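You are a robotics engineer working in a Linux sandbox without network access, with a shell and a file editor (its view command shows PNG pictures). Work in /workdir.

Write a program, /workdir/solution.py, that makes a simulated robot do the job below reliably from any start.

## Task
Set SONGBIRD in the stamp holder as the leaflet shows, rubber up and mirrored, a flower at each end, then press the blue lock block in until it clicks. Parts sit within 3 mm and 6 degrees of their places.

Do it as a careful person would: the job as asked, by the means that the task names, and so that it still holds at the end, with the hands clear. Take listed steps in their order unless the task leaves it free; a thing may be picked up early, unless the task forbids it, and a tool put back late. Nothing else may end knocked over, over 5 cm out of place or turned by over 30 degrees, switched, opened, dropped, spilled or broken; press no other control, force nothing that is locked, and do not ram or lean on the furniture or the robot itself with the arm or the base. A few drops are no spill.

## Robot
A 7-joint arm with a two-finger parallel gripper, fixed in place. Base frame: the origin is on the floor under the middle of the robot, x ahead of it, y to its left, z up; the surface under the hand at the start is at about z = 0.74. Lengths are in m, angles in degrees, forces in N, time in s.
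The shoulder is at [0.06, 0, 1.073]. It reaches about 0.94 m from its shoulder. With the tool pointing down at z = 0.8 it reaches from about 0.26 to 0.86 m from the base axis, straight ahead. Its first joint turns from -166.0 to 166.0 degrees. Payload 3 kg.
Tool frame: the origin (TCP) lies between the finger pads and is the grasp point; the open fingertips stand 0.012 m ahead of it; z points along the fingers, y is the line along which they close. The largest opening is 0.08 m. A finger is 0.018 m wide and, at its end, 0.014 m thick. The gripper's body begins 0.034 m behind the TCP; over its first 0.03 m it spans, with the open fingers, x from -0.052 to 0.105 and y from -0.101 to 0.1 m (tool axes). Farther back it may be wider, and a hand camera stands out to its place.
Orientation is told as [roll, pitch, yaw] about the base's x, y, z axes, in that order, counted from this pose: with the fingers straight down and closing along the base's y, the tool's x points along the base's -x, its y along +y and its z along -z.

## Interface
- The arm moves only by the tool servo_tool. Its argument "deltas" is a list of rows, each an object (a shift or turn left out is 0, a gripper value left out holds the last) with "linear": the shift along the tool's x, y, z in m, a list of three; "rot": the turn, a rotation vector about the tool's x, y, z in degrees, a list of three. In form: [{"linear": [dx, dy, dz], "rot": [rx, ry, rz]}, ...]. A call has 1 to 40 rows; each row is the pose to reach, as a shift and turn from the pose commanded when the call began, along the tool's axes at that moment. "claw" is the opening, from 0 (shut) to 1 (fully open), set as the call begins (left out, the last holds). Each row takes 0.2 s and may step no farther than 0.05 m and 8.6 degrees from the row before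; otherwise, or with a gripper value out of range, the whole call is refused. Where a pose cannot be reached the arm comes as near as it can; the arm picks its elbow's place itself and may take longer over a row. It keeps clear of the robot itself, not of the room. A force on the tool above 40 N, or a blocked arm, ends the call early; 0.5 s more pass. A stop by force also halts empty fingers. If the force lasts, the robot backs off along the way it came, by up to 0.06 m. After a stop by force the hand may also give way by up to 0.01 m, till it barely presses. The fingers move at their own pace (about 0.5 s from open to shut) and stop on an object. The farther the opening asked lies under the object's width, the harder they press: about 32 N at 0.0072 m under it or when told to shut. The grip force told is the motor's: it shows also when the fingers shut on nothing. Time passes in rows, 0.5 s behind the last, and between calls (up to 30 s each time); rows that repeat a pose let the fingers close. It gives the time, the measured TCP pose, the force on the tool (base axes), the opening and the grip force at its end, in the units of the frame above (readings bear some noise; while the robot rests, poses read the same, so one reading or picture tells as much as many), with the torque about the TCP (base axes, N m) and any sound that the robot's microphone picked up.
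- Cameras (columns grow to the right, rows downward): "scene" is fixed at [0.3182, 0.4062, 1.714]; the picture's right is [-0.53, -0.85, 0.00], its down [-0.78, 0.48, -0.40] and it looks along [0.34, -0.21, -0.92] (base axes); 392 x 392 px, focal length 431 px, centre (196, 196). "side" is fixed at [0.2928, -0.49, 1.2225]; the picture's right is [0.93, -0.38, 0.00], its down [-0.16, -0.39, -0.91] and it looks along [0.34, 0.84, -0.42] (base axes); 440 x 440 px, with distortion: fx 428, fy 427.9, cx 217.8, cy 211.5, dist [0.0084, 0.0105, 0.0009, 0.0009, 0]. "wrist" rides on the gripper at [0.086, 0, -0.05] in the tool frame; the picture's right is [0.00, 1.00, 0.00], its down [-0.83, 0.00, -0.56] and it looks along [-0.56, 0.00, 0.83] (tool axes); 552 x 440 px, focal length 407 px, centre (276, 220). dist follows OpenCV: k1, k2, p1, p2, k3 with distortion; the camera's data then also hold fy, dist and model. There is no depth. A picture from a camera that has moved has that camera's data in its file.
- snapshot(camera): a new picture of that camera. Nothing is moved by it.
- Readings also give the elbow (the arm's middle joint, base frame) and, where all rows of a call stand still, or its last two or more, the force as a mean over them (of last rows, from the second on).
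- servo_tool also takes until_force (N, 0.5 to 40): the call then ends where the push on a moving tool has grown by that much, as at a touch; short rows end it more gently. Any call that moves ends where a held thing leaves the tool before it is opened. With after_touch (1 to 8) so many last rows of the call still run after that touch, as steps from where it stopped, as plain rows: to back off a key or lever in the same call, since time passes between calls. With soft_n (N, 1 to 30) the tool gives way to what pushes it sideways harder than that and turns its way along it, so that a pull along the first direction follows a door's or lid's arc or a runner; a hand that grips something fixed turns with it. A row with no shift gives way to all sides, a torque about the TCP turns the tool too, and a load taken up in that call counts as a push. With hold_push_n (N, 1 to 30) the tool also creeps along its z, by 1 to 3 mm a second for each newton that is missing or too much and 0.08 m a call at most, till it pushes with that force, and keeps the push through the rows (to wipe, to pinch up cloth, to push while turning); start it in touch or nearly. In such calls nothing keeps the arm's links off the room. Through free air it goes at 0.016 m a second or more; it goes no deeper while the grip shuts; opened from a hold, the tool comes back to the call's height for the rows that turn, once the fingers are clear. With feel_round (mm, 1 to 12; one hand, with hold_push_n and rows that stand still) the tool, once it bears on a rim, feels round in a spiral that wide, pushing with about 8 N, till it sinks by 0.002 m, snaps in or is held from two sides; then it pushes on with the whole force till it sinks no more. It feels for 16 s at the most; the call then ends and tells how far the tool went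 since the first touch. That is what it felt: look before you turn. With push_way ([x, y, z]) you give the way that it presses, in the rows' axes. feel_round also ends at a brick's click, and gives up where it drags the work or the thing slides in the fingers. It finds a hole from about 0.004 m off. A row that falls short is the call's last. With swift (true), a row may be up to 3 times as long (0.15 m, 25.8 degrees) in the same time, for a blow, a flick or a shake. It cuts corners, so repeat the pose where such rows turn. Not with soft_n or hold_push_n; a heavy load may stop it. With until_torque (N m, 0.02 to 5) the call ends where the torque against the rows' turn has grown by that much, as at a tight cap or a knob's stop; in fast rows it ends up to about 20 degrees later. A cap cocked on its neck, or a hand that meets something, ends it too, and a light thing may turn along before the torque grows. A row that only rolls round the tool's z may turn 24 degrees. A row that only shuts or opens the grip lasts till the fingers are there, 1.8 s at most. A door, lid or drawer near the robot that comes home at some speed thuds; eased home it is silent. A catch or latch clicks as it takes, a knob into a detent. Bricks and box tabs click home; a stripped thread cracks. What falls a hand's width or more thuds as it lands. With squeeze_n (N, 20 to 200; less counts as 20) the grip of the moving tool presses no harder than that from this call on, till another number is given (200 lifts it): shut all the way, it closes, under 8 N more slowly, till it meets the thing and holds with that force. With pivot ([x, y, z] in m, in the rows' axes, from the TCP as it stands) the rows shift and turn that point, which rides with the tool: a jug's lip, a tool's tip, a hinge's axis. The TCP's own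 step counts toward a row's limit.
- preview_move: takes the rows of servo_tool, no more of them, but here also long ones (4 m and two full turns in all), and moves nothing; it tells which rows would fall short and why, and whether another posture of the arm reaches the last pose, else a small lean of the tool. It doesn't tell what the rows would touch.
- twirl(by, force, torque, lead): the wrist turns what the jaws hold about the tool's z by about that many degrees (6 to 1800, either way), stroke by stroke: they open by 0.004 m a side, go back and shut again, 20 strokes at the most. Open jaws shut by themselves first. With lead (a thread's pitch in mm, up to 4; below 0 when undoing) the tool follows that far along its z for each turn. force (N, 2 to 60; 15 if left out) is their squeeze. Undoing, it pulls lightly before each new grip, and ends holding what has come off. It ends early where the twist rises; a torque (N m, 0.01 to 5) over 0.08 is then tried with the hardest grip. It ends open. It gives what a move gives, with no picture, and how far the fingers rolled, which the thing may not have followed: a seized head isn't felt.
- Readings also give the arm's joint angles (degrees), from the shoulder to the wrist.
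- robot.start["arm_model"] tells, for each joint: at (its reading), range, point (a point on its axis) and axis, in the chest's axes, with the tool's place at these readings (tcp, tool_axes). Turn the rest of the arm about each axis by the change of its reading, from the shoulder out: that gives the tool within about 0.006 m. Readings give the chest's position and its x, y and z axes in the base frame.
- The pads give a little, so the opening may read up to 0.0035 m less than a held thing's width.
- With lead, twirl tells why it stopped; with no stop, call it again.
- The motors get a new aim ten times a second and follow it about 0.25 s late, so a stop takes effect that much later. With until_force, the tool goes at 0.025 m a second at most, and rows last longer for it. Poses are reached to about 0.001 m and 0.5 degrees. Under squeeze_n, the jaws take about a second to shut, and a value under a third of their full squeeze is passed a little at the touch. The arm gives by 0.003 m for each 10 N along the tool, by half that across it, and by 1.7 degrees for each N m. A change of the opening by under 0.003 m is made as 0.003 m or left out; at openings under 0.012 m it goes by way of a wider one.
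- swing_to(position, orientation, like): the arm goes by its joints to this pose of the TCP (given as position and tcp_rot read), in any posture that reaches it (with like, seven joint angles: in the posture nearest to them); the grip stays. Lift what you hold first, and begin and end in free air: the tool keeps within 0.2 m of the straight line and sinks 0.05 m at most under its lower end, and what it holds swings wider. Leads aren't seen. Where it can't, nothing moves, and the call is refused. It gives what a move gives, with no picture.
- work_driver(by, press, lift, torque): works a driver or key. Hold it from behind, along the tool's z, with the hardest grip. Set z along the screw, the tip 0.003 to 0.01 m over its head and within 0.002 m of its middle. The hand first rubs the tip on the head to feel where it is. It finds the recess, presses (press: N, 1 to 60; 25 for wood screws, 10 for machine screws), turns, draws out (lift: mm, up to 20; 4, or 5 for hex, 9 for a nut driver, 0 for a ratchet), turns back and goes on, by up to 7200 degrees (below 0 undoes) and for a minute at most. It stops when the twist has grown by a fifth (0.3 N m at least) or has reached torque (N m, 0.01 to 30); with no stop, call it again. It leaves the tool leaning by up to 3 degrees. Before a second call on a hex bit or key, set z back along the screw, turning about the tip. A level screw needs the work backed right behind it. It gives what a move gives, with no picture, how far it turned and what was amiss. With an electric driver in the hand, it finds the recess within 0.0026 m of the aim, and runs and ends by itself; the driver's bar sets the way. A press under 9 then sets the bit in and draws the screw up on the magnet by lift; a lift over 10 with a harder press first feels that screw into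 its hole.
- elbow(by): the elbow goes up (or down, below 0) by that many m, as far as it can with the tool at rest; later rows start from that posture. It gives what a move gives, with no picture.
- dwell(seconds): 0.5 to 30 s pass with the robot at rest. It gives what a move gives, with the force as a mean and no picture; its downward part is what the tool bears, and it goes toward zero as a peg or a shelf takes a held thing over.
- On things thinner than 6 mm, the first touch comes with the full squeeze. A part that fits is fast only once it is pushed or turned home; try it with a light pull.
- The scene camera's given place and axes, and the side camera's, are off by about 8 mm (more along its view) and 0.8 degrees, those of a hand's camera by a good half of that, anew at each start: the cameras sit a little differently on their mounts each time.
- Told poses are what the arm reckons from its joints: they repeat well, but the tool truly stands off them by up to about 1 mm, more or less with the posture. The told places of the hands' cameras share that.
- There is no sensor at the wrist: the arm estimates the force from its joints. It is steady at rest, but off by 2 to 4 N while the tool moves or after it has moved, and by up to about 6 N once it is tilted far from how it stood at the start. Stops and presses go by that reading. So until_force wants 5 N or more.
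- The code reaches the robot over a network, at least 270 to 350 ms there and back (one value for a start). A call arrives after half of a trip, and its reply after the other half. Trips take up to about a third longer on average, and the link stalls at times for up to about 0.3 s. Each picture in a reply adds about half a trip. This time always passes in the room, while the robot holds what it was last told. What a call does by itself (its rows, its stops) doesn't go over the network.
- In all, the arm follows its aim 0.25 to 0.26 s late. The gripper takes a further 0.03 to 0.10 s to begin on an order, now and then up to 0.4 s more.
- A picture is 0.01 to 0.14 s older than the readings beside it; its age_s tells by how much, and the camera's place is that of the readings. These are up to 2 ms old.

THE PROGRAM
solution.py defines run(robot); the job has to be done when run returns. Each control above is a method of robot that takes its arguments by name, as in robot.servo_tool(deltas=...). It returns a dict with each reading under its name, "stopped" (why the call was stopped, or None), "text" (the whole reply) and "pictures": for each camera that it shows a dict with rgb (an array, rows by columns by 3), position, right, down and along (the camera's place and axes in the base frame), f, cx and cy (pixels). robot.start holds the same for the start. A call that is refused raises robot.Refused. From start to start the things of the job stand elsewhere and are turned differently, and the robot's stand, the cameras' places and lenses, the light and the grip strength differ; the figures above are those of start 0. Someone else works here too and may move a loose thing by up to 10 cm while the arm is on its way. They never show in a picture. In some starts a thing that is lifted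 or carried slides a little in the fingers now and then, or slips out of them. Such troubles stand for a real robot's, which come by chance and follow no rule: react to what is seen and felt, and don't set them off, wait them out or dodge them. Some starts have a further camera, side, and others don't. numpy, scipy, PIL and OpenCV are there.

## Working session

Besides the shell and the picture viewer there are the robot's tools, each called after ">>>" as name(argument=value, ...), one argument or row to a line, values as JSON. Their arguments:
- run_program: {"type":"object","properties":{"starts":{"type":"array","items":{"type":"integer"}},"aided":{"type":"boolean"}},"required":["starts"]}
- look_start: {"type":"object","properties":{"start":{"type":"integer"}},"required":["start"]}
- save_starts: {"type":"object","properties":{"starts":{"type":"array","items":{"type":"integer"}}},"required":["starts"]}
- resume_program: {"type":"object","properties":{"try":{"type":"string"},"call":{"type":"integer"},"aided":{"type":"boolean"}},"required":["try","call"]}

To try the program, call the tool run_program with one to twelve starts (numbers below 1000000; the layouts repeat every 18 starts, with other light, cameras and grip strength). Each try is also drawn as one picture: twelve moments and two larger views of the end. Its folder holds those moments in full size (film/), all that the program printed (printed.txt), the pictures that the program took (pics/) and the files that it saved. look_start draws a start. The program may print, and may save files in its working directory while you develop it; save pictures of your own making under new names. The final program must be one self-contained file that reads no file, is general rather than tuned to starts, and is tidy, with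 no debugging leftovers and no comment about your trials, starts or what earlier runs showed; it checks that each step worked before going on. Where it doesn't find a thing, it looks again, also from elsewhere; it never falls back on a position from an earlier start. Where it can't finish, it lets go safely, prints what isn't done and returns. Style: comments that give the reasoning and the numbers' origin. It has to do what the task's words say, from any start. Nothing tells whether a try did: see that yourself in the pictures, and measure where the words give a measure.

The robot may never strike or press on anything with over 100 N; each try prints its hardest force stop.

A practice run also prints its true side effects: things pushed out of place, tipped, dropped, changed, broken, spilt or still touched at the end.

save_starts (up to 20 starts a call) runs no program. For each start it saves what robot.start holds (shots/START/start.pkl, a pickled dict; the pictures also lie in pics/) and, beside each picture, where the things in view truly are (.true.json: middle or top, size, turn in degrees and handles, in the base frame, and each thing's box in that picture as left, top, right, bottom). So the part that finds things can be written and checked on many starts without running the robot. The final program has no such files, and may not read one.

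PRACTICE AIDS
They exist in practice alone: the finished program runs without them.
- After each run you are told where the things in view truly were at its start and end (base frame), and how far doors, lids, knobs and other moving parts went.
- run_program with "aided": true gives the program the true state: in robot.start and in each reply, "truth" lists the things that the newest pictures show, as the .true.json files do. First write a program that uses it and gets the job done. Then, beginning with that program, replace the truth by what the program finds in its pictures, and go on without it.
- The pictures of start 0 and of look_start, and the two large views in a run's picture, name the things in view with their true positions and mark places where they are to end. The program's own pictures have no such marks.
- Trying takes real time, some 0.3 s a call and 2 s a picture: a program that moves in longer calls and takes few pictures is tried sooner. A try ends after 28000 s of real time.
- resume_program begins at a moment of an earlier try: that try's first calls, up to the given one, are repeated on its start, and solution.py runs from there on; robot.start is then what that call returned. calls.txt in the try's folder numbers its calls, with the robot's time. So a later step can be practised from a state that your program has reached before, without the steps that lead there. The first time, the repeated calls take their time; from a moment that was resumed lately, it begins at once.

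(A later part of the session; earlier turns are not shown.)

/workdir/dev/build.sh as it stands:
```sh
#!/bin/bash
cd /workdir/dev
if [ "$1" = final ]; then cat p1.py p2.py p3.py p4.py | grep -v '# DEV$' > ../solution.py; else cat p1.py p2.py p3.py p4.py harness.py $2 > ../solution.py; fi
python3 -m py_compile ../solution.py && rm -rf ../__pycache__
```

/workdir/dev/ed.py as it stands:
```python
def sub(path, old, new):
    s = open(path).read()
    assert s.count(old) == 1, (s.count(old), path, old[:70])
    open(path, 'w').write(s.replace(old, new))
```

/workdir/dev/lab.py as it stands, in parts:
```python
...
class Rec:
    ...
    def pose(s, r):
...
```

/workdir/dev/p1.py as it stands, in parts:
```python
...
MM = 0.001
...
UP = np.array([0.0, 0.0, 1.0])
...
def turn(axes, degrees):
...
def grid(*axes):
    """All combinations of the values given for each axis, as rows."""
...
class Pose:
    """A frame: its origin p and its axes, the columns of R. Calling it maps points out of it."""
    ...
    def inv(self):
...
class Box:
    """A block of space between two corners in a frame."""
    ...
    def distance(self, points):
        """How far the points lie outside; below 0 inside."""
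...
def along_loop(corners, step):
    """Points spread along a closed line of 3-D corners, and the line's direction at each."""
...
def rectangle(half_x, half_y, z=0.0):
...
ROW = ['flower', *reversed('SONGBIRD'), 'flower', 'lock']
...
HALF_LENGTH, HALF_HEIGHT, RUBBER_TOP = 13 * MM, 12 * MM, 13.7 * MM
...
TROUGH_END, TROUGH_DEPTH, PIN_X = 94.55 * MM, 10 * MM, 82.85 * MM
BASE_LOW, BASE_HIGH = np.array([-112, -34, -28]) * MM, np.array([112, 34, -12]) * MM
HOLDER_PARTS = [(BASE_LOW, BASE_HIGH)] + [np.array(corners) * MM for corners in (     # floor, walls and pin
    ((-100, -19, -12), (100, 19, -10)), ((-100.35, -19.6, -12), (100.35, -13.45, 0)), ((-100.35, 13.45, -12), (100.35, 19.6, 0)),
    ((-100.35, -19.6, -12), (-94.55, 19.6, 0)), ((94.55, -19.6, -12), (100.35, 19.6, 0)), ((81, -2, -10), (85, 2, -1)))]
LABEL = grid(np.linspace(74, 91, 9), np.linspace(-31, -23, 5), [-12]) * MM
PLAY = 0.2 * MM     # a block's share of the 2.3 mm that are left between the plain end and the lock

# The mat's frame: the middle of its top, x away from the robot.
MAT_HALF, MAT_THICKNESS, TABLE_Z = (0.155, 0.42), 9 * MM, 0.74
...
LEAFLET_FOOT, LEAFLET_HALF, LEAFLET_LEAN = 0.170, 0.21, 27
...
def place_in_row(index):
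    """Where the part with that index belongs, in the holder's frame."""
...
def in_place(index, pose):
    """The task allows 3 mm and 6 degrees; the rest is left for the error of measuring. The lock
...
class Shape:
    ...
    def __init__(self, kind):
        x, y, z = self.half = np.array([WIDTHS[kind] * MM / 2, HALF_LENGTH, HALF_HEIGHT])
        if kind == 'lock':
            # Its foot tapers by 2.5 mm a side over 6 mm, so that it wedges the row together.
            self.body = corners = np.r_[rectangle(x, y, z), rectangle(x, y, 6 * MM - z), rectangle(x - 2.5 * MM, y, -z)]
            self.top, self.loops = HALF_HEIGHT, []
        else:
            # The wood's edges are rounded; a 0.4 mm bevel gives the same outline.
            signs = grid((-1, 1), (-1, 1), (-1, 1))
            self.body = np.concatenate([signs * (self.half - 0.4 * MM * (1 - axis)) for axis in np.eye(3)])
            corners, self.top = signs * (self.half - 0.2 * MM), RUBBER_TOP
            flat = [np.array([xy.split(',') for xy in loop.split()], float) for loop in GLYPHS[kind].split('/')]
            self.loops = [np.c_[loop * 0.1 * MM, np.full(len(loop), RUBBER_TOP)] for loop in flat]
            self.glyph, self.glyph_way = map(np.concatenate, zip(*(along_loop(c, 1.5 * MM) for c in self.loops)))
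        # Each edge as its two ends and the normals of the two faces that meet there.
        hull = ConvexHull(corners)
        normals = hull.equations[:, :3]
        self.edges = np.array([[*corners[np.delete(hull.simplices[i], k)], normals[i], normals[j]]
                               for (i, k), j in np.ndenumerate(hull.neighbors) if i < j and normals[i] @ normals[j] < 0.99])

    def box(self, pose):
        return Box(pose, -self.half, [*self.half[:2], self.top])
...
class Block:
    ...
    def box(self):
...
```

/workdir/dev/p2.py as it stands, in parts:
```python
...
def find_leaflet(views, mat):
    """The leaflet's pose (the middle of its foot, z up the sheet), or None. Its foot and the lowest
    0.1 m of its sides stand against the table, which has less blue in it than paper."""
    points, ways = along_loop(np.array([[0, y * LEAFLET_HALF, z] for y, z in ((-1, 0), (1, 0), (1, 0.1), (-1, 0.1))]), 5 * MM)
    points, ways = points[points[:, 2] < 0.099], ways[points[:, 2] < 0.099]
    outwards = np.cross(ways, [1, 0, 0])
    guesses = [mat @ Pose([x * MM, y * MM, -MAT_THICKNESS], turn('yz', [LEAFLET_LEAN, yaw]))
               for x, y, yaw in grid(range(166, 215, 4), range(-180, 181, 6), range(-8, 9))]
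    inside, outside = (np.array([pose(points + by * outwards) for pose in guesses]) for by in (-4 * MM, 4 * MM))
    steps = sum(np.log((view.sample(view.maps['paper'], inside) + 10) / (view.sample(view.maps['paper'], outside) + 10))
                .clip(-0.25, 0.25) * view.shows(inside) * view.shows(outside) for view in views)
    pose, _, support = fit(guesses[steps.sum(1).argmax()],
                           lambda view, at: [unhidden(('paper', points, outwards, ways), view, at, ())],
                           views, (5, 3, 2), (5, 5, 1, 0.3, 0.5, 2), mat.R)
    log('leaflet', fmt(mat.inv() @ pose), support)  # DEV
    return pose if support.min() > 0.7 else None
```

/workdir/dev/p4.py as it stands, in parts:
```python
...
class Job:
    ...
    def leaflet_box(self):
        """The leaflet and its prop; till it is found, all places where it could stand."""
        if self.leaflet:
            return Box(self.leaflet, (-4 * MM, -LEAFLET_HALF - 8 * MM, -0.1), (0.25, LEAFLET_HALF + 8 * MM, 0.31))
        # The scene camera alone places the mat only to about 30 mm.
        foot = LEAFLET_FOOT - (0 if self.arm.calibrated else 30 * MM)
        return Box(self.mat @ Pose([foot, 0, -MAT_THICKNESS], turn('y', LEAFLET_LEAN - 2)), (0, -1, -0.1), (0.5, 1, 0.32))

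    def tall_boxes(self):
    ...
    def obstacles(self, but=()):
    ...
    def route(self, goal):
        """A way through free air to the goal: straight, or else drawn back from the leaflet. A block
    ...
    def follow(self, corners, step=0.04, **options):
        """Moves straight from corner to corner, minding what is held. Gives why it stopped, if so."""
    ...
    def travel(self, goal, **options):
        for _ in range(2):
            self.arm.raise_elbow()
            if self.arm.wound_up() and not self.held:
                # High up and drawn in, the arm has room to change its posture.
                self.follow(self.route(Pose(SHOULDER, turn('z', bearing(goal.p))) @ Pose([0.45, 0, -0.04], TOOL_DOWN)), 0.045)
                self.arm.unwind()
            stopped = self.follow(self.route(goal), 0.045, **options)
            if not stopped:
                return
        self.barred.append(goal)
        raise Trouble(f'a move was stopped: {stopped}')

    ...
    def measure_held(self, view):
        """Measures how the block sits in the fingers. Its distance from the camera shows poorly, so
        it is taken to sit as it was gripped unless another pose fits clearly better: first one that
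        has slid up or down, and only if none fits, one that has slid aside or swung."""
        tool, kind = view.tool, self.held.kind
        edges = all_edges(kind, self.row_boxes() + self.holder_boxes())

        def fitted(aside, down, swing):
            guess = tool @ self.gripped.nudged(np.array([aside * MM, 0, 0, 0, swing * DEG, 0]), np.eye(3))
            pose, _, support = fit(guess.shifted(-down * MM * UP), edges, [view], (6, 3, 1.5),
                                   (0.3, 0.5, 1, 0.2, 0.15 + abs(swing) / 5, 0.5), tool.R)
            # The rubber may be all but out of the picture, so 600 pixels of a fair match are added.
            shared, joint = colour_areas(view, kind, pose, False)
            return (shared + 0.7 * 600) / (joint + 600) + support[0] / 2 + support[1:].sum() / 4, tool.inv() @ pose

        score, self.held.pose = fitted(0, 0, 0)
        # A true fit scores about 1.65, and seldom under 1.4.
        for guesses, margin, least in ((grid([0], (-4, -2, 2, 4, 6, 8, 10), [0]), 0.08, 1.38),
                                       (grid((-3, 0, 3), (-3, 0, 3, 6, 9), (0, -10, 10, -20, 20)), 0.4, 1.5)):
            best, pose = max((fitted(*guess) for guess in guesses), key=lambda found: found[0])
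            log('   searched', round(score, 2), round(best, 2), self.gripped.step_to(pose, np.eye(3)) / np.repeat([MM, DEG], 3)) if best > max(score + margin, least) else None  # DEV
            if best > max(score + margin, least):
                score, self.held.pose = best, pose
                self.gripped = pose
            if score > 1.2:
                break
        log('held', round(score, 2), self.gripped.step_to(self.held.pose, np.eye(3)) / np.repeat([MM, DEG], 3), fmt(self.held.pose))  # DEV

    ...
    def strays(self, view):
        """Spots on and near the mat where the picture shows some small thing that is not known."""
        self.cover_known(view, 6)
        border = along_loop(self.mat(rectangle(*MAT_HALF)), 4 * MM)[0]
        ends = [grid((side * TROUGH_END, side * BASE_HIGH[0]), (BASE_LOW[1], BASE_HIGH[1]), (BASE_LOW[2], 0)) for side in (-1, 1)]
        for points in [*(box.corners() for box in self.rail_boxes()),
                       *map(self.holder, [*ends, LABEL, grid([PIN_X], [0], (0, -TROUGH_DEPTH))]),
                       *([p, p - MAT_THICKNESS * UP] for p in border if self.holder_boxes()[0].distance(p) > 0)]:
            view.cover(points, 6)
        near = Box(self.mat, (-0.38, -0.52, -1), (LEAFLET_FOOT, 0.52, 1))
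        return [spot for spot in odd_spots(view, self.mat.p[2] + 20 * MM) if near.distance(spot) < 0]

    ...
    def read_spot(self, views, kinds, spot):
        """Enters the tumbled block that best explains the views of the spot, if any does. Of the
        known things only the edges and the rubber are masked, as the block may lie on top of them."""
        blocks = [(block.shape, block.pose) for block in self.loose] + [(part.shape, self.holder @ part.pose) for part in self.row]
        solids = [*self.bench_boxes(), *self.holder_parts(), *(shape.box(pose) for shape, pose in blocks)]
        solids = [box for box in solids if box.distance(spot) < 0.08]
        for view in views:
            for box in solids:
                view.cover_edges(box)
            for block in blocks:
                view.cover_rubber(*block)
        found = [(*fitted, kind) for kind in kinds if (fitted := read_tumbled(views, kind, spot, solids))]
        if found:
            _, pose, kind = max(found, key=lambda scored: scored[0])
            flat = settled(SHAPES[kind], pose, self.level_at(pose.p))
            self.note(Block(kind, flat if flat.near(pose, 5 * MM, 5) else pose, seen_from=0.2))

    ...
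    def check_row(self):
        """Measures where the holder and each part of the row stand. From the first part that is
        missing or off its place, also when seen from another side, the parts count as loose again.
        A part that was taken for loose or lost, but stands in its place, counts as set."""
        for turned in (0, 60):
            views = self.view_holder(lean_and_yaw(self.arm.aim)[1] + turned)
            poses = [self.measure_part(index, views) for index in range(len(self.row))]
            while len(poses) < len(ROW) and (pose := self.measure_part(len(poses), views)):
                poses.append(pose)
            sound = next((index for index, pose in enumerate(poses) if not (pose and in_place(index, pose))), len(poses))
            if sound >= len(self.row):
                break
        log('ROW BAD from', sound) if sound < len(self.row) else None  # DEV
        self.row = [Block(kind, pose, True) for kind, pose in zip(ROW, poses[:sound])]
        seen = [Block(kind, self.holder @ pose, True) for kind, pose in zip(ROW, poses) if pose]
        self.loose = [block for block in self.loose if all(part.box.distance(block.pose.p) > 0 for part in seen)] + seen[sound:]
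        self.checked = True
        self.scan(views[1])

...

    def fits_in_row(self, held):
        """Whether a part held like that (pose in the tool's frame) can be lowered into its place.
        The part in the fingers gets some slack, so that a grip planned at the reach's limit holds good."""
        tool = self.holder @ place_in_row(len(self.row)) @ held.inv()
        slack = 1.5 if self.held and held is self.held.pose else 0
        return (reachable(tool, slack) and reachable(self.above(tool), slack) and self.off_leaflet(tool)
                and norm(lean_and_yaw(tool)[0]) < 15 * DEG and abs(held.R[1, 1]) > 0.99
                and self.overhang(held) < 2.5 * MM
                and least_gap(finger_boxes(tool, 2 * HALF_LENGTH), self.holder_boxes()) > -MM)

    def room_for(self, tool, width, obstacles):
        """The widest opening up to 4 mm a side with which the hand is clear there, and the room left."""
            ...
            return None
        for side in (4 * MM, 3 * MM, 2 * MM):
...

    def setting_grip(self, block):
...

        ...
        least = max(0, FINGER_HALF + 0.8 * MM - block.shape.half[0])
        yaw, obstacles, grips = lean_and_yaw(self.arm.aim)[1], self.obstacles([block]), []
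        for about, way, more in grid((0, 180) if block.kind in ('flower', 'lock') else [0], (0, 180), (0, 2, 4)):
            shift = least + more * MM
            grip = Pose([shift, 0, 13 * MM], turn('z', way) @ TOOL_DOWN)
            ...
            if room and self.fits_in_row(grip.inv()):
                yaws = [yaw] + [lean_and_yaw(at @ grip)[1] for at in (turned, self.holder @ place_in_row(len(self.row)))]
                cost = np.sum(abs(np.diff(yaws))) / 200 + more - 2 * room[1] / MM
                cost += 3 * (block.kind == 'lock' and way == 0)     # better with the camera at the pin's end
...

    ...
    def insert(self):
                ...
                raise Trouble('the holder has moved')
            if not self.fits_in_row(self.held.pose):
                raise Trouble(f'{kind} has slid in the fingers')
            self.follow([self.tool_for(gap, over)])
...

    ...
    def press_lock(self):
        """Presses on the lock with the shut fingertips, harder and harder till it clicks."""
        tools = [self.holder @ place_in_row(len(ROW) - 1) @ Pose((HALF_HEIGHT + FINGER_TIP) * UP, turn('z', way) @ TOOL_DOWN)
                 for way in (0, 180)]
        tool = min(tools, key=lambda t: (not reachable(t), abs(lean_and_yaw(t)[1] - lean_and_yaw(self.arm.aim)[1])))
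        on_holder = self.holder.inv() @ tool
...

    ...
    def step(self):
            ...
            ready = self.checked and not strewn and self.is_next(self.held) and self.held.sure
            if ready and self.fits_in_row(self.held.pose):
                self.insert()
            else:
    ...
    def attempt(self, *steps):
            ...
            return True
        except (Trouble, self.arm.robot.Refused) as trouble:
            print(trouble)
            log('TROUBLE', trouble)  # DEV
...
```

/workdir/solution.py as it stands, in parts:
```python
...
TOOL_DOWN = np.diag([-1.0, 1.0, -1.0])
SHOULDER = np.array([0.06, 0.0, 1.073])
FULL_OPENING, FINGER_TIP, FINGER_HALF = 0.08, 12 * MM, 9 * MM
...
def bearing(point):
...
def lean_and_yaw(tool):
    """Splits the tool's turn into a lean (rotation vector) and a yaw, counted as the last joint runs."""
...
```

```bash
cd /workdir/dev; cat > e2.py <<'EOF'
from ed import sub
sub('p4.py', '''    def fits_in_row(self, held):
        """Whether a part held like that (pose in the tool's frame) can be lowered into its place.
        The part in the fingers gets some slack, so that a grip planned at the reach's limit holds good."""
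        tool = self.holder @ place_in_row(len(self.row)) @ held.inv()
        slack = 1.5 if self.held and held is self.held.pose else 0
''', '''    def fits_in_row(self, held, slack=0):
        """Whether a part held like that (pose in the tool's frame) can be lowered into its place."""
        tool = self.holder @ place_in_row(len(self.row)) @ held.inv()
''')
sub('p4.py', '''    def room_for(self, tool, width, obstacles):''', '''    def held_fits(self):
        """As above for the part in the fingers, with slack so that a grip planned at a limit holds good."""
        return self.fits_in_row(self.held.pose, slack=1.5)

    def room_for(self, tool, width, obstacles):''')
sub('p4.py', "            if not self.fits_in_row(self.held.pose):\n", "            if not self.held_fits():\n")
sub('p4.py', "            if ready and self.fits_in_row(self.held.pose):\n", "            if ready and self.held_fits():\n")

sub('p1.py', '''HOLDER_PARTS = [(BASE_LOW, BASE_HIGH)] + [np.array(corners) * MM for corners in (     # floor, walls and pin
    ((-100, -19, -12), (100, 19, -10)), ((-100.35, -19.6, -12), (100.35, -13.45, 0)), ((-100.35, 13.45, -12), (100.35, 19.6, 0)),
    ((-100.35, -19.6, -12), (-94.55, 19.6, 0)), ((94.55, -19.6, -12), (100.35, 19.6, 0)), ((81, -2, -10), (85, 2, -1)))]
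''', '''HOLDER_PARTS = [(BASE_LOW, BASE_HIGH)] + [np.array(corners) * MM for corners in (
    ((-100, -19, -12), (100, 19, -10)),                                                         # floor
    ((-100.35, -19.6, -12), (100.35, -13.45, 0)), ((-100.35, 13.45, -12), (100.35, 19.6, 0)),   # long walls
    ((-100.35, -19.6, -12), (-94.55, 19.6, 0)), ((94.55, -19.6, -12), (100.35, 19.6, 0)),       # end walls
    ((81, -2, -10), (85, 2, -1)))]                                                              # pin
''')
sub('p1.py', '''            self.body = corners = np.r_[rectangle(x, y, z), rectangle(x, y, 6 * MM - z), rectangle(x - 2.5 * MM, y, -z)]
            self.top, self.loops = HALF_HEIGHT, []
''', '''            corners = np.r_[rectangle(x, y, z), rectangle(x, y, 6 * MM - z), rectangle(x - 2.5 * MM, y, -z)]
            self.body, self.top, self.loops = corners, HALF_HEIGHT, []
''')
sub('p1.py', '''                               for (i, k), j in np.ndenumerate(hull.neighbors) if i < j and normals[i] @ normals[j] < 0.99])
''', '''                               for (i, k), j in np.ndenumerate(hull.neighbors)
                               if i < j and normals[i] @ normals[j] < 0.99])
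''')
sub('p2.py', '''    points, ways = along_loop(np.array([[0, y * LEAFLET_HALF, z] for y, z in ((-1, 0), (1, 0), (1, 0.1), (-1, 0.1))]), 5 * MM)
''', '''    corners = np.array([[0, y * LEAFLET_HALF, z] for y, z in ((-1, 0), (1, 0), (1, 0.1), (-1, 0.1))])
    points, ways = along_loop(corners, 5 * MM)
''')
sub('p4.py', '''        return Box(self.mat @ Pose([foot, 0, -MAT_THICKNESS], turn('y', LEAFLET_LEAN - 2)), (0, -1, -0.1), (0.5, 1, 0.32))
''', '''        sheet = self.mat @ Pose([foot, 0, -MAT_THICKNESS], turn('y', LEAFLET_LEAN - 2))
        return Box(sheet, (0, -1, -0.1), (0.5, 1, 0.32))
''')
sub('p4.py', '''                self.follow(self.route(Pose(SHOULDER, turn('z', bearing(goal.p))) @ Pose([0.45, 0, -0.04], TOOL_DOWN)), 0.045)
''', '''                clear = Pose(SHOULDER, turn('z', bearing(goal.p))) @ Pose([0.45, 0, -0.04], TOOL_DOWN)
                self.follow(self.route(clear), 0.045)
''')
sub('p4.py', '''        ends = [grid((side * TROUGH_END, side * BASE_HIGH[0]), (BASE_LOW[1], BASE_HIGH[1]), (BASE_LOW[2], 0)) for side in (-1, 1)]
''', '''        ends = [grid((side * TROUGH_END, side * BASE_HIGH[0]), (BASE_LOW[1], BASE_HIGH[1]), (BASE_LOW[2], 0))
                for side in (-1, 1)]
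''')
sub('p4.py', '''        blocks = [(block.shape, block.pose) for block in self.loose] + [(part.shape, self.holder @ part.pose) for part in self.row]
''', '''        blocks = [(block.shape, block.pose) for block in self.loose]
        blocks += [(part.shape, self.holder @ part.pose) for part in self.row]
''')
sub('p4.py', '''            sound = next((index for index, pose in enumerate(poses) if not (pose and in_place(index, pose))), len(poses))
''', '''            sound = next((i for i, pose in enumerate(poses) if not (pose and in_place(i, pose))), len(poses))
''')
sub('p4.py', '''        self.loose = [block for block in self.loose if all(part.box.distance(block.pose.p) > 0 for part in seen)] + seen[sound:]
''', '''        self.loose = [block for block in self.loose if all(part.box.distance(block.pose.p) > 0 for part in seen)]
        self.loose += seen[sound:]
''')
sub('p4.py', '''                yaws = [yaw] + [lean_and_yaw(at @ grip)[1] for at in (turned, self.holder @ place_in_row(len(self.row)))]
''', '''                yaws = [yaw] + [lean_and_yaw(at @ grip)[1] for at in (turned, place)]
''')
sub('p4.py', '''        yaw, obstacles, grips = lean_and_yaw(self.arm.aim)[1], self.obstacles([block]), []
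''', '''        yaw, obstacles, grips = lean_and_yaw(self.arm.aim)[1], self.obstacles([block]), []
        place = self.holder @ place_in_row(len(self.row))
''')
sub('p4.py', '''        tools = [self.holder @ place_in_row(len(ROW) - 1) @ Pose((HALF_HEIGHT + FINGER_TIP) * UP, turn('z', way) @ TOOL_DOWN)
                 for way in (0, 180)]
''', '''        lock = self.holder @ place_in_row(len(ROW) - 1)
        tools = [lock @ Pose((HALF_HEIGHT + FINGER_TIP) * UP, turn('z', way) @ TOOL_DOWN) for way in (0, 180)]
''')
sub('p4.py', '''        # A true fit scores about 1.65, and seldom under 1.4.
''', '''        # With the colour's 0.75, the outline's 0.45 and the rubber's and a crease's 0.22 each, a true
        # fit scores about 1.65. One that lacks the crease or lies in shade still gets 1.4.
''')
sub('p4.py', '''        except (Trouble, self.arm.robot.Refused) as trouble:
''', '''        except (Trouble, self.arm.robot.Refused, ValueError, cv2.error) as trouble:     # or a fit that broke down
''')
EOF
python3 e2.py; ./build.sh final; awk 'length>120 {print FILENAME": "FNR": "length": "$0}' ../solution.py
cat > unused.py <<'EOF'
import ast, re, collections
src = open('/workdir/solution.py').read(); t = ast.parse(src)
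names = collections.Counter()
for n in ast.walk(t):
    if isinstance(n, ast.Name) and isinstance(n.ctx, ast.Load): names[n.id] += 1
    if isinstance(n, ast.Attribute) and isinstance(n.ctx, ast.Load): names[n.attr] += 1
defs = set()
for n in ast.walk(t):
    if isinstance(n, (ast.FunctionDef, ast.ClassDef)): defs.add(n.name)
    if isinstance(n, ast.Name) and isinstance(n.ctx, ast.Store): defs.add(n.id)
    if isinstance(n, ast.Attribute) and isinstance(n.ctx, ast.Store): defs.add(n.attr)
    if isinstance(n, ast.alias): defs.add((n.asname or n.name).split('.')[0])
    if isinstance(n, ast.arg): defs.add(n.arg)
print('unused', sorted(d for d in defs if not names[d]))
import builtins
print('undefined', sorted({n.id for n in ast.walk(t) if isinstance(n, ast.Name) and isinstance(n.ctx, ast.Load)} - defs - set(dir(builtins))))
for f in ast.walk(t):
    if isinstance(f, ast.FunctionDef):
        st = {n.id for n in ast.walk(f) if isinstance(n, ast.Name) and isinstance(n.ctx, ast.Store)} | {a.arg for a in f.args.args}
        ld = {n.id for n in ast.walk(f) if isinstance(n, ast.Name) and isinstance(n.ctx, ast.Load)}
        if st - ld - {'_', 'self'}: print(f.name, st - ld - {'_', 'self'})
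print(re.findall(r'.*\b(?:log\(|DEV|truth|pickle|open\(|trial|start \d).*', src))
EOF
python3 unused.py; wc ../solution.py
```

```text
unused ['_', '__call__', '__init__', '__matmul__']
undefined ['trouble']
['        down, right = np.gradient(np.log(cv2.GaussianBlur(self.rgb, (0, 0), 0.8) + 20), axis=(0, 1))', '    shade = (80 * np.log(cv2.GaussianBlur(view.rgb, (0, 0), 0.8) / 20 + 1)).astype(np.uint8)', "    bright = np.log(view.maps['brass'] + 10)", "    steps = sum(np.log((view.sample(view.maps['paper'], inside) + 10) / (view.sample(view.maps['paper'], outside) + 10))"]
  1863  12963 101215 ../solution.py
```

>>> run_program(
  starts=[1008,1009,1010,1011,1012,1013,1014,1015,1016,1017,1018,1019],
  aided=false,
)

```text
start 1008: the program ran to its end; ended at 605 s after 370 calls; force stops 0; side effects: none; picture: runs/027_start1008/film.png
truly, at the start (base frame, m): brass stamp holder middle [0.534, 0.271, 0.762], turned -125.0 degrees; flower block middle [0.632, 0.567, 0.762], turned 100.0 degrees; letter d block middle [0.75, 0.419, 0.762], turned 171.0 degrees; letter r block middle [0.624, 0.045, 0.762], turned -4.0 degrees; letter i block middle [0.682, 0.53, 0.762], turned 23.0 degrees; letter b block middle [0.796, 0.181, 0.762], turned 118.0 degrees; letter g block middle [0.804, 0.016, 0.762], turned -174.0 degrees; letter n block middle [0.662, 0.384, 0.762], turned -59.0 degrees; letter o block middle [0.643, 0.105, 0.762], turned -89.0 degrees; letter s block middle [0.69, 0.489, 0.762], turned -72.0 degrees; flower block middle [0.665, 0.021, 0.762], turned -79.0 degrees; blue lock block middle [0.684, -0.077, 0.761], turned -13.0 degrees; yellow stamped t-shirt middle [0.539, -0.433, 0.77], its own corners (two of the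 hem, then the upper outer ends) [[0.505, -0.422, 0.742], [0.514, -0.364, 0.742], [0.495, -0.401, 0.763], [0.574, -0.433, 0.741]], the middle of its top edge [0.573, -0.37, 0.742], 21% lying open; letter e block middle [0.723, 0.06, 0.762], turned -89.0 degrees
truly, at the end (base frame, m): brass stamp holder middle [0.559, 0.271, 0.763], turned -105.0 degrees; flower block middle [0.543, 0.21, 0.78], turned 75.0 degrees; letter d block middle [0.578, 0.338, 0.78], turned -105.0 degrees; letter r block middle [0.573, 0.321, 0.78], turned -105.0 degrees; letter i block middle [0.57, 0.308, 0.78], turned -105.0 degrees; letter b block middle [0.565, 0.294, 0.78], turned -105.0 degrees; letter g block middle [0.561, 0.277, 0.78], turned -105.0 degrees; letter n block middle [0.556, 0.26, 0.78], turned -105.0 degrees; letter o block middle [0.552, 0.243, 0.78], turned -105.0 degrees; letter s block middle [0.547, 0.226, 0.78], turned -105.0 degrees; flower block middle [0.582, 0.355, 0.78], turned -105.0 degrees; blue lock block middle [0.538, 0.192, 0.779], turned 75.0 degrees; word stamp project board middle [0.673, 0.27, 0.747], turned -90.0 degrees; letter a block middle [0.643, 0.495, 0.762], turned -90.0 degrees; letter e block middle [0.723, 0.06, 0.762], turned -89.0 degrees; word stamp leaflet middle [0.952, 0.262, 0.873], turned -90.0 degrees
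Done: SONGBIRD is set and the lock block has clicked.

start 1009: the program ran to its end; ended at 598 s after 342 calls; force stops 0; side effects: none; picture: runs/027_start1009/film.png
truly, at the start (base frame, m): brass stamp holder middle [0.586, 0.165, 0.762], turned 176.0 degrees; flower block middle [0.643, 0.455, 0.762], turned -93.0 degrees; letter d block middle [0.756, 0.329, 0.762], turned 133.0 degrees; letter r block middle [0.643, -0.055, 0.762], turned -91.0 degrees; letter i block middle [0.819, 0.431, 0.762], turned 31.0 degrees; letter b block middle [0.809, 0.008, 0.762], turned -81.0 degrees; letter g block middle [0.825, -0.12, 0.762], turned 99.0 degrees; letter n block middle [0.707, 0.276, 0.762], turned 53.0 degrees; letter o block middle [0.629, -0.016, 0.762], turned -63.0 degrees; letter s block middle [0.723, 0.38, 0.762], turned -94.0 degrees; flower block middle [0.629, -0.144, 0.762], turned 89.0 degrees; blue lock block middle [0.762, -0.247, 0.761], turned 74.0 degrees; letter a block middle [0.643, 0.395, 0.762], turned -90.0 degrees; word stamp project board middle [0.673, 0.17, 0.747], turned -90.0 degrees
truly, at the end (base frame, m): brass stamp holder middle [0.626, 0.166, 0.763], turned 176.0 degrees; flower block middle [0.712, 0.159, 0.78], turned -4.0 degrees; letter d block middle [0.695, 0.161, 0.78], turned 176.0 degrees; letter r block middle [0.678, 0.162, 0.78], turned 176.0 degrees; letter i block middle [0.664, 0.164, 0.78], turned 176.0 degrees; letter b block middle [0.649, 0.164, 0.78], turned 176.0 degrees; letter g block middle [0.632, 0.166, 0.78], turned 176.0 degrees; letter n block middle [0.614, 0.167, 0.78], turned 176.0 degrees; letter o block middle [0.596, 0.168, 0.78], turned 176.0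 degrees; letter s block middle [0.578, 0.17, 0.78], turned 176.0 degrees; flower block middle [0.562, 0.171, 0.78], turned 176.0 degrees; blue lock block middle [0.543, 0.172, 0.779], turned -4.0 degrees; word stamp project board middle [0.673, 0.17, 0.747], turned -90.0 degrees; letter e block middle [0.723, -0.04, 0.762], turned -89.0 degrees; word stamp leaflet middle [0.943, 0.17, 0.873], turned -90.0 degrees; letter a block middle [0.643, 0.395, 0.762], turned -90.0 degrees
Done: SONGBIRD is set and the lock block has clicked.

start 1010: the program ran to its end; ended at 580 s after 330 calls; force stops 0; side effects: none; picture: runs/027_start1010/film.png
truly, at the start (base frame, m): brass stamp holder middle [0.463, 0.403, 0.763], turned 141.0 degrees; flower block middle [0.324, 0.683, 0.762], turned 115.0 degrees; letter d block middle [0.514, 0.554, 0.762], turned 48.0 degrees; letter r block middle [0.667, 0.301, 0.762], turned -46.0 degrees; letter i block middle [0.421, 0.766, 0.762], turned -128.0 degrees; letter b block middle [0.638, 0.475, 0.762], turned 65.0 degrees; letter g block middle [0.755, 0.326, 0.762], turned -43.0 degrees; letter n block middle [0.457, 0.56, 0.762], turned -25.0 degrees; letter o block middle [0.642, 0.357, 0.762], turned 23.0 degrees; letter s block middle [0.451, 0.673, 0.762], turned 96.0 degrees; flower block middle [0.719, 0.283, 0.762], turned -71.0 degrees; blue lock block middle [0.86, 0.278, 0.761], turned -110.0 degrees; word stamp project board middle [0.529, 0.482, 0.747], turned -45.0 degrees; letter e block middle [0.713, 0.368, 0.762], turned -44.0 degrees
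truly, at the end (base frame, m): brass stamp holder middle [0.463, 0.402, 0.763], turned 141.0 degrees; flower block middle [0.414, 0.442, 0.78], turned 141.0 degrees; letter d block middle [0.517, 0.357, 0.78], turned 141.0 degrees; letter r block middle [0.503, 0.369, 0.78], turned 140.0 degrees; letter i block middle [0.492, 0.378, 0.78], turned 140.0 degrees; letter b block middle [0.481, 0.387, 0.78], turned 140.0 degrees; letter g block middle [0.467, 0.398, 0.78], turned 140.0 degrees; letter n block middle [0.454, 0.409, 0.78], turned 141.0 degrees; letter o block middle [0.44, 0.42, 0.78], turned 141.0 degrees; letter s block middle [0.426, 0.432, 0.78], turned 141.0 degrees; flower block middle [0.53, 0.347, 0.78], turned -39.0 degrees; blue lock block middle [0.399, 0.454, 0.779], turned 141.0 degrees; word stamp project board middle [0.529, 0.482, 0.747], turned -45.0 degrees; letter e block middle [0.713, 0.369, 0.762], turned -44.0 degrees; letter a block middle [0.35, 0.621, 0.762], turned -45.0 degrees
Done: SONGBIRD is set and the lock block has clicked.

start 1011: the program ran to its end; ended at 515 s after 304 calls; force stops 0; side effects: none; picture: runs/027_start1011/film.png
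truly, at the start (base frame, m): brass stamp holder middle [0.613, 0.127, 0.762], turned -23.0 degrees; flower block middle [0.718, 0.394, 0.762], turned -166.0 degrees; letter d block middle [0.772, 0.199, 0.762], turned 73.0 degrees; letter r block middle [0.693, -0.105, 0.762], turned -91.0 degrees; letter i block middle [0.773, 0.39, 0.762], turned -87.0 degrees; letter b block middle [0.74, 0.01, 0.762], turned 147.0 degrees; letter g block middle [0.799, -0.142, 0.762], turned -158.0 degrees; letter n block middle [0.721, 0.25, 0.762], turned 18.0 degrees; letter o block middle [0.678, -0.016, 0.762], turned 31.0 degrees; letter s block middle [0.773, 0.33, 0.762], turned -94.0 degrees; flower block middle [0.722, -0.17, 0.762], turned -50.0 degrees; blue lock block middle [0.807, -0.277, 0.761], turned -15.0 degrees
truly, at the end (base frame, m): brass stamp holder middle [0.613, 0.127, 0.762], turned -23.0 degrees; flower block middle [0.671, 0.103, 0.78], turned 157.0 degrees; letter d block middle [0.548, 0.154, 0.778], turned -23.0 degrees; letter r block middle [0.564, 0.148, 0.778], turned -23.0 degrees; letter i block middle [0.578, 0.142, 0.779], turned -22.0 degrees; letter b block middle [0.591, 0.136, 0.779], turned -23.0 degrees; letter g block middle [0.607, 0.129, 0.779], turned -23.0 degrees; letter n block middle [0.623, 0.123, 0.779], turned -23.0 degrees; letter o block middle [0.64, 0.116, 0.779], turned -23.0 degrees; letter s block middle [0.656, 0.109, 0.78], turned -23.0 degrees; flower block middle [0.533, 0.161, 0.778], turned -23.0 degrees; blue lock block middle [0.689, 0.095, 0.779], turned 157.0 degrees; letter a block middle [0.693, 0.345, 0.762], turned -90.0 degrees; word stamp project board middle [0.723, 0.12, 0.747], turned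 -90.0 degrees; letter t block middle [0.773, 0.45, 0.762], turned -94.0 degrees; letter e block middle [0.773, -0.09, 0.762], turned -89.0 degrees
Done: SONGBIRD is set and the lock block has clicked.

start 1012: the program ran to its end; ended at 627 s after 358 calls; force stops 0; side effects: none; picture: runs/027_start1012/film.png
truly, at the start (base frame, m): brass stamp holder middle [0.478, 0.34, 0.762], turned -119.0 degrees; flower block middle [0.384, 0.639, 0.762], turned -21.0 degrees; letter d block middle [0.552, 0.526, 0.762], turned -21.0 degrees; letter r block middle [0.772, 0.249, 0.762], turned -95.0 degrees; letter i block middle [0.477, 0.651, 0.762], turned -62.0 degrees; letter b block middle [0.715, 0.365, 0.762], turned 82.0 degrees; letter g block middle [0.856, 0.265, 0.762], turned 152.0 degrees; letter n block middle [0.501, 0.555, 0.762], turned -66.0 degrees; letter o block middle [0.646, 0.325, 0.762], turned -121.0 degrees; letter s block middle [0.517, 0.615, 0.762], turned 103.0 degrees; flower block middle [0.783, 0.19, 0.762], turned -43.0 degrees; blue lock block middle [0.871, 0.214, 0.761], turned -45.0 degrees
truly, at the end (base frame, m): brass stamp holder middle [0.455, 0.318, 0.76], turned -124.0 degrees; flower block middle [0.503, 0.389, 0.783], turned 56.0 degrees; letter d block middle [0.494, 0.376, 0.782], turned -124.0 degrees; letter r block middle [0.484, 0.361, 0.781], turned -124.0 degrees; letter i block middle [0.476, 0.349, 0.78], turned -125.0 degrees; letter b block middle [0.468, 0.337, 0.779], turned -124.0 degrees; letter g block middle [0.458, 0.322, 0.778], turned -124.0 degrees; letter n block middle [0.448, 0.308, 0.777], turned -124.0 degrees; letter o block middle [0.438, 0.293,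 0.776], turned -124.0 degrees; letter s block middle [0.428, 0.278, 0.775], turned -124.0 degrees; flower block middle [0.419, 0.265, 0.774], turned -124.0 degrees; blue lock block middle [0.408, 0.249, 0.772], turned -124.0 degrees; word stamp project board middle [0.604, 0.413, 0.747], turned -45.0 degrees; letter e block middle [0.787, 0.299, 0.762], turned -44.0 degrees; letter a block middle [0.424, 0.552, 0.762], turned -45.0 degrees; word stamp leaflet middle [0.789, 0.616, 0.873], turned -46.0 degrees
the fingers did not close on R
Done: SONGBIRD is set and the lock block has clicked.

start 1013: the program ran to its end; ended at 541 s after 323 calls; force stops 0; side effects: none; picture: runs/027_start1013/film.png
truly, at the start (base frame, m): brass stamp holder middle [0.45, 0.419, 0.763], turned -59.0 degrees; flower block middle [0.33, 0.677, 0.762], turned -118.0 degrees; letter d block middle [0.537, 0.583, 0.762], turned 95.0 degrees; letter r block middle [0.67, 0.31, 0.762], turned -46.0 degrees; letter i block middle [0.371, 0.69, 0.762], turned 1.0 degrees; letter b block middle [0.638, 0.41, 0.762], turned 55.0 degrees; letter g block middle [0.741, 0.338, 0.762], turned 76.0 degrees; letter n block middle [0.402, 0.619, 0.762], turned -20.0 degrees; letter o block middle [0.567, 0.438, 0.762], turned 137.0 degrees; letter s block middle [0.419, 0.674, 0.762], turned -49.0 degrees; flower block middle [0.713, 0.267, 0.762], turned -43.0 degrees; blue lock block middle [0.809, 0.321, 0.761], turned -138.0 degrees; letter a block middle [0.352, 0.628, 0.762], turned -45.0 degrees; word stamp project board middle [0.532, 0.49, 0.747], turned -45.0 degrees
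truly, at the end (base frame, m): brass stamp holder middle [0.451, 0.419, 0.763], turned -59.0 degrees; flower block middle [0.483, 0.365, 0.78], turned -59.0 degrees; letter d block middle [0.415, 0.479, 0.78], turned -59.0 degrees; letter r block middle [0.424, 0.464, 0.78], turned -60.0 degrees; letter i block middle [0.431, 0.452, 0.78], turned -59.0 degrees; letter b block middle [0.439, 0.439, 0.78], turned -59.0 degrees; letter g block middle [0.448, 0.424, 0.78], turned -59.0 degrees; letter n block middle [0.457, 0.409, 0.78], turned -59.0 degrees; letter o block middle [0.466, 0.394, 0.78], turned -59.0 degrees; letter s block middle [0.475, 0.378, 0.78], turned -59.0 degrees; flower block middle [0.406, 0.494, 0.78], turned -59.0 degrees; blue lock block middle [0.493, 0.348, 0.779], turned 121.0 degrees; letter a block middle [0.352, 0.628, 0.762], turned -45.0 degrees; word stamp project board middle [0.533, 0.49, 0.747], turned -45.0 degrees; letter t block middle [0.335, 0.759, 0.762], turned -49.0 degrees; letter e block middle [0.716, 0.377, 0.762], turned -44.0 degrees
Done: SONGBIRD is set and the lock block has clicked.

start 1014: the program ran to its end; ended at 651 s after 366 calls; force stops 0; side effects: none; picture: runs/027_start1014/film.png
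truly, at the start (base frame, m): brass stamp holder middle [0.567, 0.25, 0.763], turned 43.0 degrees; flower block middle [0.64, 0.49, 0.762], turned -33.0 degrees; letter d block middle [0.759, 0.292, 0.762], turned 77.0 degrees; letter r block middle [0.67, -0.026, 0.762], turned 44.0 degrees; letter i block middle [0.808, 0.464, 0.762], turned 41.0 degrees; letter b block middle [0.742, 0.084, 0.762], turned -123.0 degrees; letter g block middle [0.797, -0.088, 0.762], turned -137.0 degrees; letter n block middle [0.666, 0.384, 0.762], turned 96.0 degrees; letter o block middle [0.63, 0.091, 0.762], turned 39.0 degrees; letter s block middle [0.711, 0.431, 0.762], turned -93.0 degrees; flower block middle [0.653, -0.12, 0.762], turned 99.0 degrees; blue lock block middle [0.768, -0.171, 0.761], turned -123.0 degrees; letter a block middle [0.63, 0.444, 0.762], turned -89.0 degrees
truly, at the end (base frame, m): brass stamp holder middle [0.567, 0.249, 0.763], turned 43.0 degrees; flower block middle [0.504, 0.19, 0.78], turned 43.0 degrees; letter d block middle [0.516, 0.201, 0.78], turned 43.0 degrees; letter r block middle [0.529, 0.213, 0.78], turned 43.0 degrees; letter i block middle [0.539, 0.223, 0.78], turned 43.0 degrees; letter b block middle [0.55, 0.233, 0.78], turned 43.0 degrees; letter g block middle [0.563, 0.245, 0.78], turned 43.0 degrees; letter n block middle [0.575, 0.258, 0.78], turned 43.0 degrees; letter o block middle [0.588, 0.269, 0.78], turned 43.0 degrees; letter s block middle [0.601, 0.282, 0.78], turned 43.0 degrees; flower block middle [0.614, 0.293, 0.78], turned 43.0 degrees; blue lock block middle [0.627, 0.306, 0.779], turned 43.0 degrees; word stamp project board middle [0.666, 0.22, 0.747], turned -89.0 degrees; letter a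 block middle [0.63, 0.444, 0.762], turned -89.0 degrees; letter e block middle [0.721, 0.011, 0.762], turned -88.0 degrees; letter t block middle [0.708, 0.551, 0.762], turned -93.0 degrees
G slipped out of the fingers
Done: SONGBIRD is set and the lock block has clicked.

start 1015: the program ran to its end; ended at 640 s after 360 calls; force stops 0; side effects: none; picture: runs/027_start1015/film.png
truly, at the start (base frame, m): brass stamp holder middle [0.526, 0.237, 0.762], turned 11.0 degrees; flower block middle [0.654, 0.491, 0.762], turned -46.0 degrees; letter d block middle [0.747, 0.342, 0.762], turned -165.0 degrees; letter r block middle [0.623, 0.027, 0.762], turned 39.0 degrees; letter i block middle [0.723, 0.49, 0.762], turned -87.0 degrees; letter b block middle [0.761, 0.138, 0.762], turned -6.0 degrees; letter g block middle [0.813, -0.059, 0.762], turned 48.0 degrees; letter n block middle [0.678, 0.338, 0.762], turned -122.0 degrees; letter o block middle [0.644, 0.102, 0.762], turned -51.0 degrees; letter s block middle [0.748, 0.435, 0.762], turned -85.0 degrees; flower block middle [0.664, -0.044, 0.762], turned 34.0 degrees; blue lock block middle [0.741, -0.157, 0.761], turned 32.0 degrees
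truly, at the end (base frame, m): brass stamp holder middle [0.552, 0.237, 0.762], turned 11.0 degrees; flower block middle [0.613, 0.249, 0.78], turned 11.0 degrees; letter d block middle [0.483, 0.223, 0.778], turned 11.0 degrees; letter r block middle [0.5, 0.227, 0.778], turned 11.0 degrees; letter i block middle [0.515, 0.23, 0.778], turned 11.0 degrees; letter b block middle [0.528, 0.232, 0.779], turned 11.0 degrees; letter g block middle [0.546, 0.235, 0.779], turned 11.0 degrees; letter n block middle [0.563, 0.239, 0.779], turned 11.0 degrees; letter o block middle [0.581, 0.242, 0.779], turned 11.0 degrees; letter s block middle [0.598, 0.246, 0.78], turned 11.0 degrees; flower block middle [0.467, 0.22, 0.778], turned 11.0 degrees; blue lock block middle [0.633, 0.253, 0.779], turned -169.0 degrees; word stamp project board middle [0.673, 0.22, 0.747], turned -90.0 degrees; letter a block middle [0.643, 0.445, 0.762], turned -90.0 degrees; letter e block middle [0.723, 0.01, 0.762], turned -89.0 degrees; word stamp leaflet middle [0.943, 0.22, 0.873], turned -90.0 degrees
Done: SONGBIRD is set and the lock block has clicked.

start 1016: the program ran to its end; ended at 546 s after 322 calls; force stops 0; side effects: none; picture: runs/027_start1016/film.png
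truly, at the start (base frame, m): brass stamp holder middle [0.551, 0.263, 0.762], turned 142.0 degrees; flower block middle [0.62, 0.525, 0.762], turned 82.0 degrees; letter d block middle [0.732, 0.318, 0.762], turned -57.0 degrees; letter r block middle [0.643, -0.005, 0.762], turned -91.0 degrees; letter i block middle [0.69, 0.495, 0.762], turned -50.0 degrees; letter b block middle [0.738, 0.181, 0.762], turned 70.0 degrees; letter g block middle [0.704, -0.039, 0.762], turned 60.0 degrees; letter n block middle [0.643, 0.385, 0.762], turned -93.0 degrees; letter o block middle [0.672, 0.043, 0.762], turned 37.0 degrees; letter s block middle [0.699, 0.418, 0.762], turned 28.0 degrees; flower block middle [0.646, -0.041, 0.762], turned -58.0 degrees; blue lock block middle [0.8, -0.072, 0.761], turned 169.0 degrees; letter a block middle [0.643, 0.445, 0.762], turned -90.0 degrees
truly, at the end (base frame, m): brass stamp holder middle [0.585, 0.263, 0.763], turned 126.0 degrees; flower block middle [0.636, 0.193, 0.78], turned 126.0 degrees; letter d block middle [0.626, 0.207, 0.78], turned 126.0 degrees; letter r block middle [0.616, 0.221, 0.78], turned 126.0 degrees; letter i block middle [0.608, 0.232, 0.78], turned 126.0 degrees; letter b block middle [0.599, 0.245, 0.78], turned 126.0 degrees; letter g block middle [0.588, 0.259, 0.78], turned 126.0 degrees; letter n block middle [0.578, 0.273, 0.78], turned 126.0 degrees; letter o block middle [0.567, 0.287, 0.78], turned 126.0 degrees; letter s block middle [0.557, 0.302, 0.78], turned 126.0 degrees; flower block middle [0.547, 0.314, 0.78], turned -54.0 degrees; blue lock block middle [0.536, 0.33, 0.779], turned 126.0 degrees; word stamp project board middle [0.673, 0.22, 0.747], turned -90.0 degrees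; letter e block middle [0.723, 0.01, 0.762], turned -89.0 degrees; letter a block middle [0.643, 0.445, 0.762], turned -90.0 degrees; word stamp leaflet middle [0.943, 0.22, 0.873], turned -90.0 degrees
G is not where it was
Done: SONGBIRD is set and the lock block has clicked.

start 1017: the program ran to its end; ended at 576 s after 330 calls; force stops 0; side effects: none; picture: runs/027_start1017/film.png
truly, at the start (base frame, m): brass stamp holder middle [0.541, 0.109, 0.762], turned 51.0 degrees; flower block middle [0.637, 0.434, 0.762], turned 19.0 degrees; letter d block middle [0.689, 0.282, 0.762], turned 144.0 degrees; letter r block middle [0.62, -0.069, 0.762], turned -136.0 degrees; letter i block middle [0.688, 0.423, 0.762], turned -164.0 degrees; letter b block middle [0.725, 0.002, 0.762], turned -108.0 degrees; letter g block middle [0.723, -0.178, 0.762], turned 23.0 degrees; letter n block middle [0.653, 0.274, 0.762], turned -4.0 degrees; letter o block middle [0.663, -0.051, 0.762], turned -165.0 degrees; letter s block middle [0.683, 0.325, 0.762], turned -79.0 degrees; flower block middle [0.667, -0.157, 0.762], turned 22.0 degrees; blue lock block middle [0.697, -0.28, 0.761], turned -70.0 degrees; letter a block middle [0.643, 0.345, 0.762], turned -90.0 degrees
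truly, at the end (base frame, m): brass stamp holder middle [0.541, 0.109, 0.762], turned 51.0 degrees; flower block middle [0.486, 0.042, 0.778], turned 51.0 degrees; letter d block middle [0.497, 0.055, 0.778], turned 51.0 degrees; letter r block middle [0.507, 0.069, 0.778], turned 51.0 degrees; letter i block middle [0.517, 0.08, 0.778], turned 51.0 degrees; letter b block middle [0.525, 0.091, 0.779], turned 51.0 degrees; letter g block middle [0.536, 0.105, 0.779], turned 51.0 degrees; letter n block middle [0.547, 0.119, 0.779], turned 51.0 degrees; letter o block middle [0.559, 0.133, 0.78], turned 51.0 degrees; letter s block middle [0.57, 0.147, 0.78], turned 51.0 degrees; flower block middle [0.58, 0.159, 0.78], turned 51.0 degrees; blue lock block middle [0.592, 0.174, 0.78], turned -129.0 degrees; word stamp project board middle [0.673, 0.12, 0.747], turned -90.0 degrees; letter e block middle [0.723, -0.09, 0.762], turned -89.0 degrees; letter a block middle [0.643, 0.345, 0.762], turned -90.0 degrees; word stamp leaflet middle [0.943, 0.12, 0.873], turned -90.0 degrees
flower is not where it was
Done: SONGBIRD is set and the lock block has clicked.

start 1018: the program ran to its end; ended at 550 s after 328 calls; force stops 0; side effects: none; picture: runs/027_start1018/film.png
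truly, at the start (base frame, m): brass stamp holder middle [0.536, 0.122, 0.763], turned -107.0 degrees; flower block middle [0.621, 0.428, 0.762], turned 11.0 degrees; letter d block middle [0.751, 0.255, 0.762], turned -85.0 degrees; letter r block middle [0.676, -0.108, 0.762], turned 3.0 degrees; letter i block middle [0.695, 0.407, 0.762], turned -150.0 degrees; letter b block middle [0.71, 0.04, 0.762], turned -26.0 degrees; letter g block middle [0.759, -0.151, 0.762], turned -152.0 degrees; letter n block middle [0.667, 0.235, 0.762], turned -153.0 degrees; letter o block middle [0.637, -0.071, 0.762], turned -170.0 degrees; letter s block middle [0.811, 0.301, 0.762], turned 4.0 degrees; flower block middle [0.622, -0.157, 0.762], turned 40.0 degrees; blue lock block middle [0.745, -0.201, 0.761], turned 44.0 degrees; letter a block middle [0.643, 0.345, 0.762], turned -90.0 degrees; word stamp project board middle [0.673, 0.12, 0.747], turned -90.0 degrees; letter t block middle [0.723, 0.45, 0.762], turned -94.0 degrees
truly, at the end (base frame, m): brass stamp holder middle [0.567, 0.122, 0.763], turned -107.0 degrees; flower block middle [0.592, 0.204, 0.78], turned 73.0 degrees; letter d block middle [0.587, 0.188, 0.78], turned -107.0 degrees; letter r block middle [0.582, 0.172, 0.78], turned -107.0 degrees; letter i block middle [0.578, 0.158, 0.78], turned -107.0 degrees; letter b block middle [0.573, 0.144, 0.78], turned -107.0 degrees; letter g block middle [0.568, 0.128, 0.78], turned -107.0 degrees; letter n block middle [0.563, 0.111, 0.78], turned -107.0 degrees; letter o block middle [0.558, 0.094, 0.78], turned -107.0 degrees; letter s block middle [0.553, 0.077, 0.78], turned -107.0 degrees; flower block middle [0.548, 0.062, 0.78], turned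 73.0 degrees; blue lock block middle [0.542, 0.043, 0.779], turned 73.0 degrees; word stamp project board middle [0.673, 0.12, 0.747], turned -90.0 degrees; letter a block middle [0.643, 0.345, 0.762], turned -90.0 degrees; word stamp leaflet middle [0.945, 0.129, 0.873], turned -89.0 degrees; letter e block middle [0.723, -0.09, 0.762], turned -89.0 degrees
Done: SONGBIRD is set and the lock block has clicked.

start 1019: the program ran to its end; ended at 640 s after 363 calls; force stops 0; side effects: none; picture: runs/027_start1019/film.png
truly, at the start (base frame, m): brass stamp holder middle [0.552, 0.277, 0.763], turned 112.0 degrees; flower block middle [0.643, 0.555, 0.762], turned -93.0 degrees; letter d block middle [0.771, 0.33, 0.762], turned -171.0 degrees; letter r block middle [0.659, 0.049, 0.762], turned -64.0 degrees; letter i block middle [0.735, 0.53, 0.762], turned -102.0 degrees; letter b block middle [0.81, 0.125, 0.762], turned -133.0 degrees; letter g block middle [0.812, -0.041, 0.762], turned 128.0 degrees; letter n block middle [0.658, 0.41, 0.762], turned -100.0 degrees; letter o block middle [0.635, 0.091, 0.762], turned 42.0 degrees; letter s block middle [0.715, 0.468, 0.762], turned 4.0 degrees; flower block middle [0.689, -0.01, 0.762], turned -78.0 degrees; blue lock block middle [0.721, -0.127, 0.761], turned -174.0 degrees; letter e block middle [0.723, 0.06, 0.762], turned -89.0 degrees; word stamp project board middle [0.673, 0.27, 0.747], turned -90.0 degrees
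truly, at the end (base frame, m): brass stamp holder middle [0.552, 0.277, 0.763], turned 111.0 degrees; flower block middle [0.529, 0.335, 0.78], turned -69.0 degrees; letter d block middle [0.578, 0.212, 0.78], turned 111.0 degrees; letter r block middle [0.571, 0.228, 0.78], turned 111.0 degrees; letter i block middle [0.566, 0.241, 0.78], turned 111.0 degrees; letter b block middle [0.561, 0.255, 0.78], turned 111.0 degrees; letter g block middle [0.555, 0.271, 0.78], turned 111.0 degrees; letter n block middle [0.548, 0.287, 0.78], turned 111.0 degrees; letter o block middle [0.542, 0.304, 0.78], turned 111.0 degrees; letter s block middle [0.535, 0.32, 0.78], turned 111.0 degrees; flower block middle [0.584, 0.197, 0.78], turned -69.0 degrees; blue lock block middle [0.522, 0.354, 0.779], turned 111.0 degrees; word stamp project board middle [0.673, 0.27, 0.747], turned -90.0 degrees; letter e block middle [0.723, 0.06, 0.762], turned -89.0 degrees; letter a block middle [0.643, 0.495, 0.762], turned -90.0 degrees; word stamp leaflet middle [0.951, 0.262, 0.873], turned -90.0 degrees
Done: SONGBIRD is set and the lock block has clicked.
```

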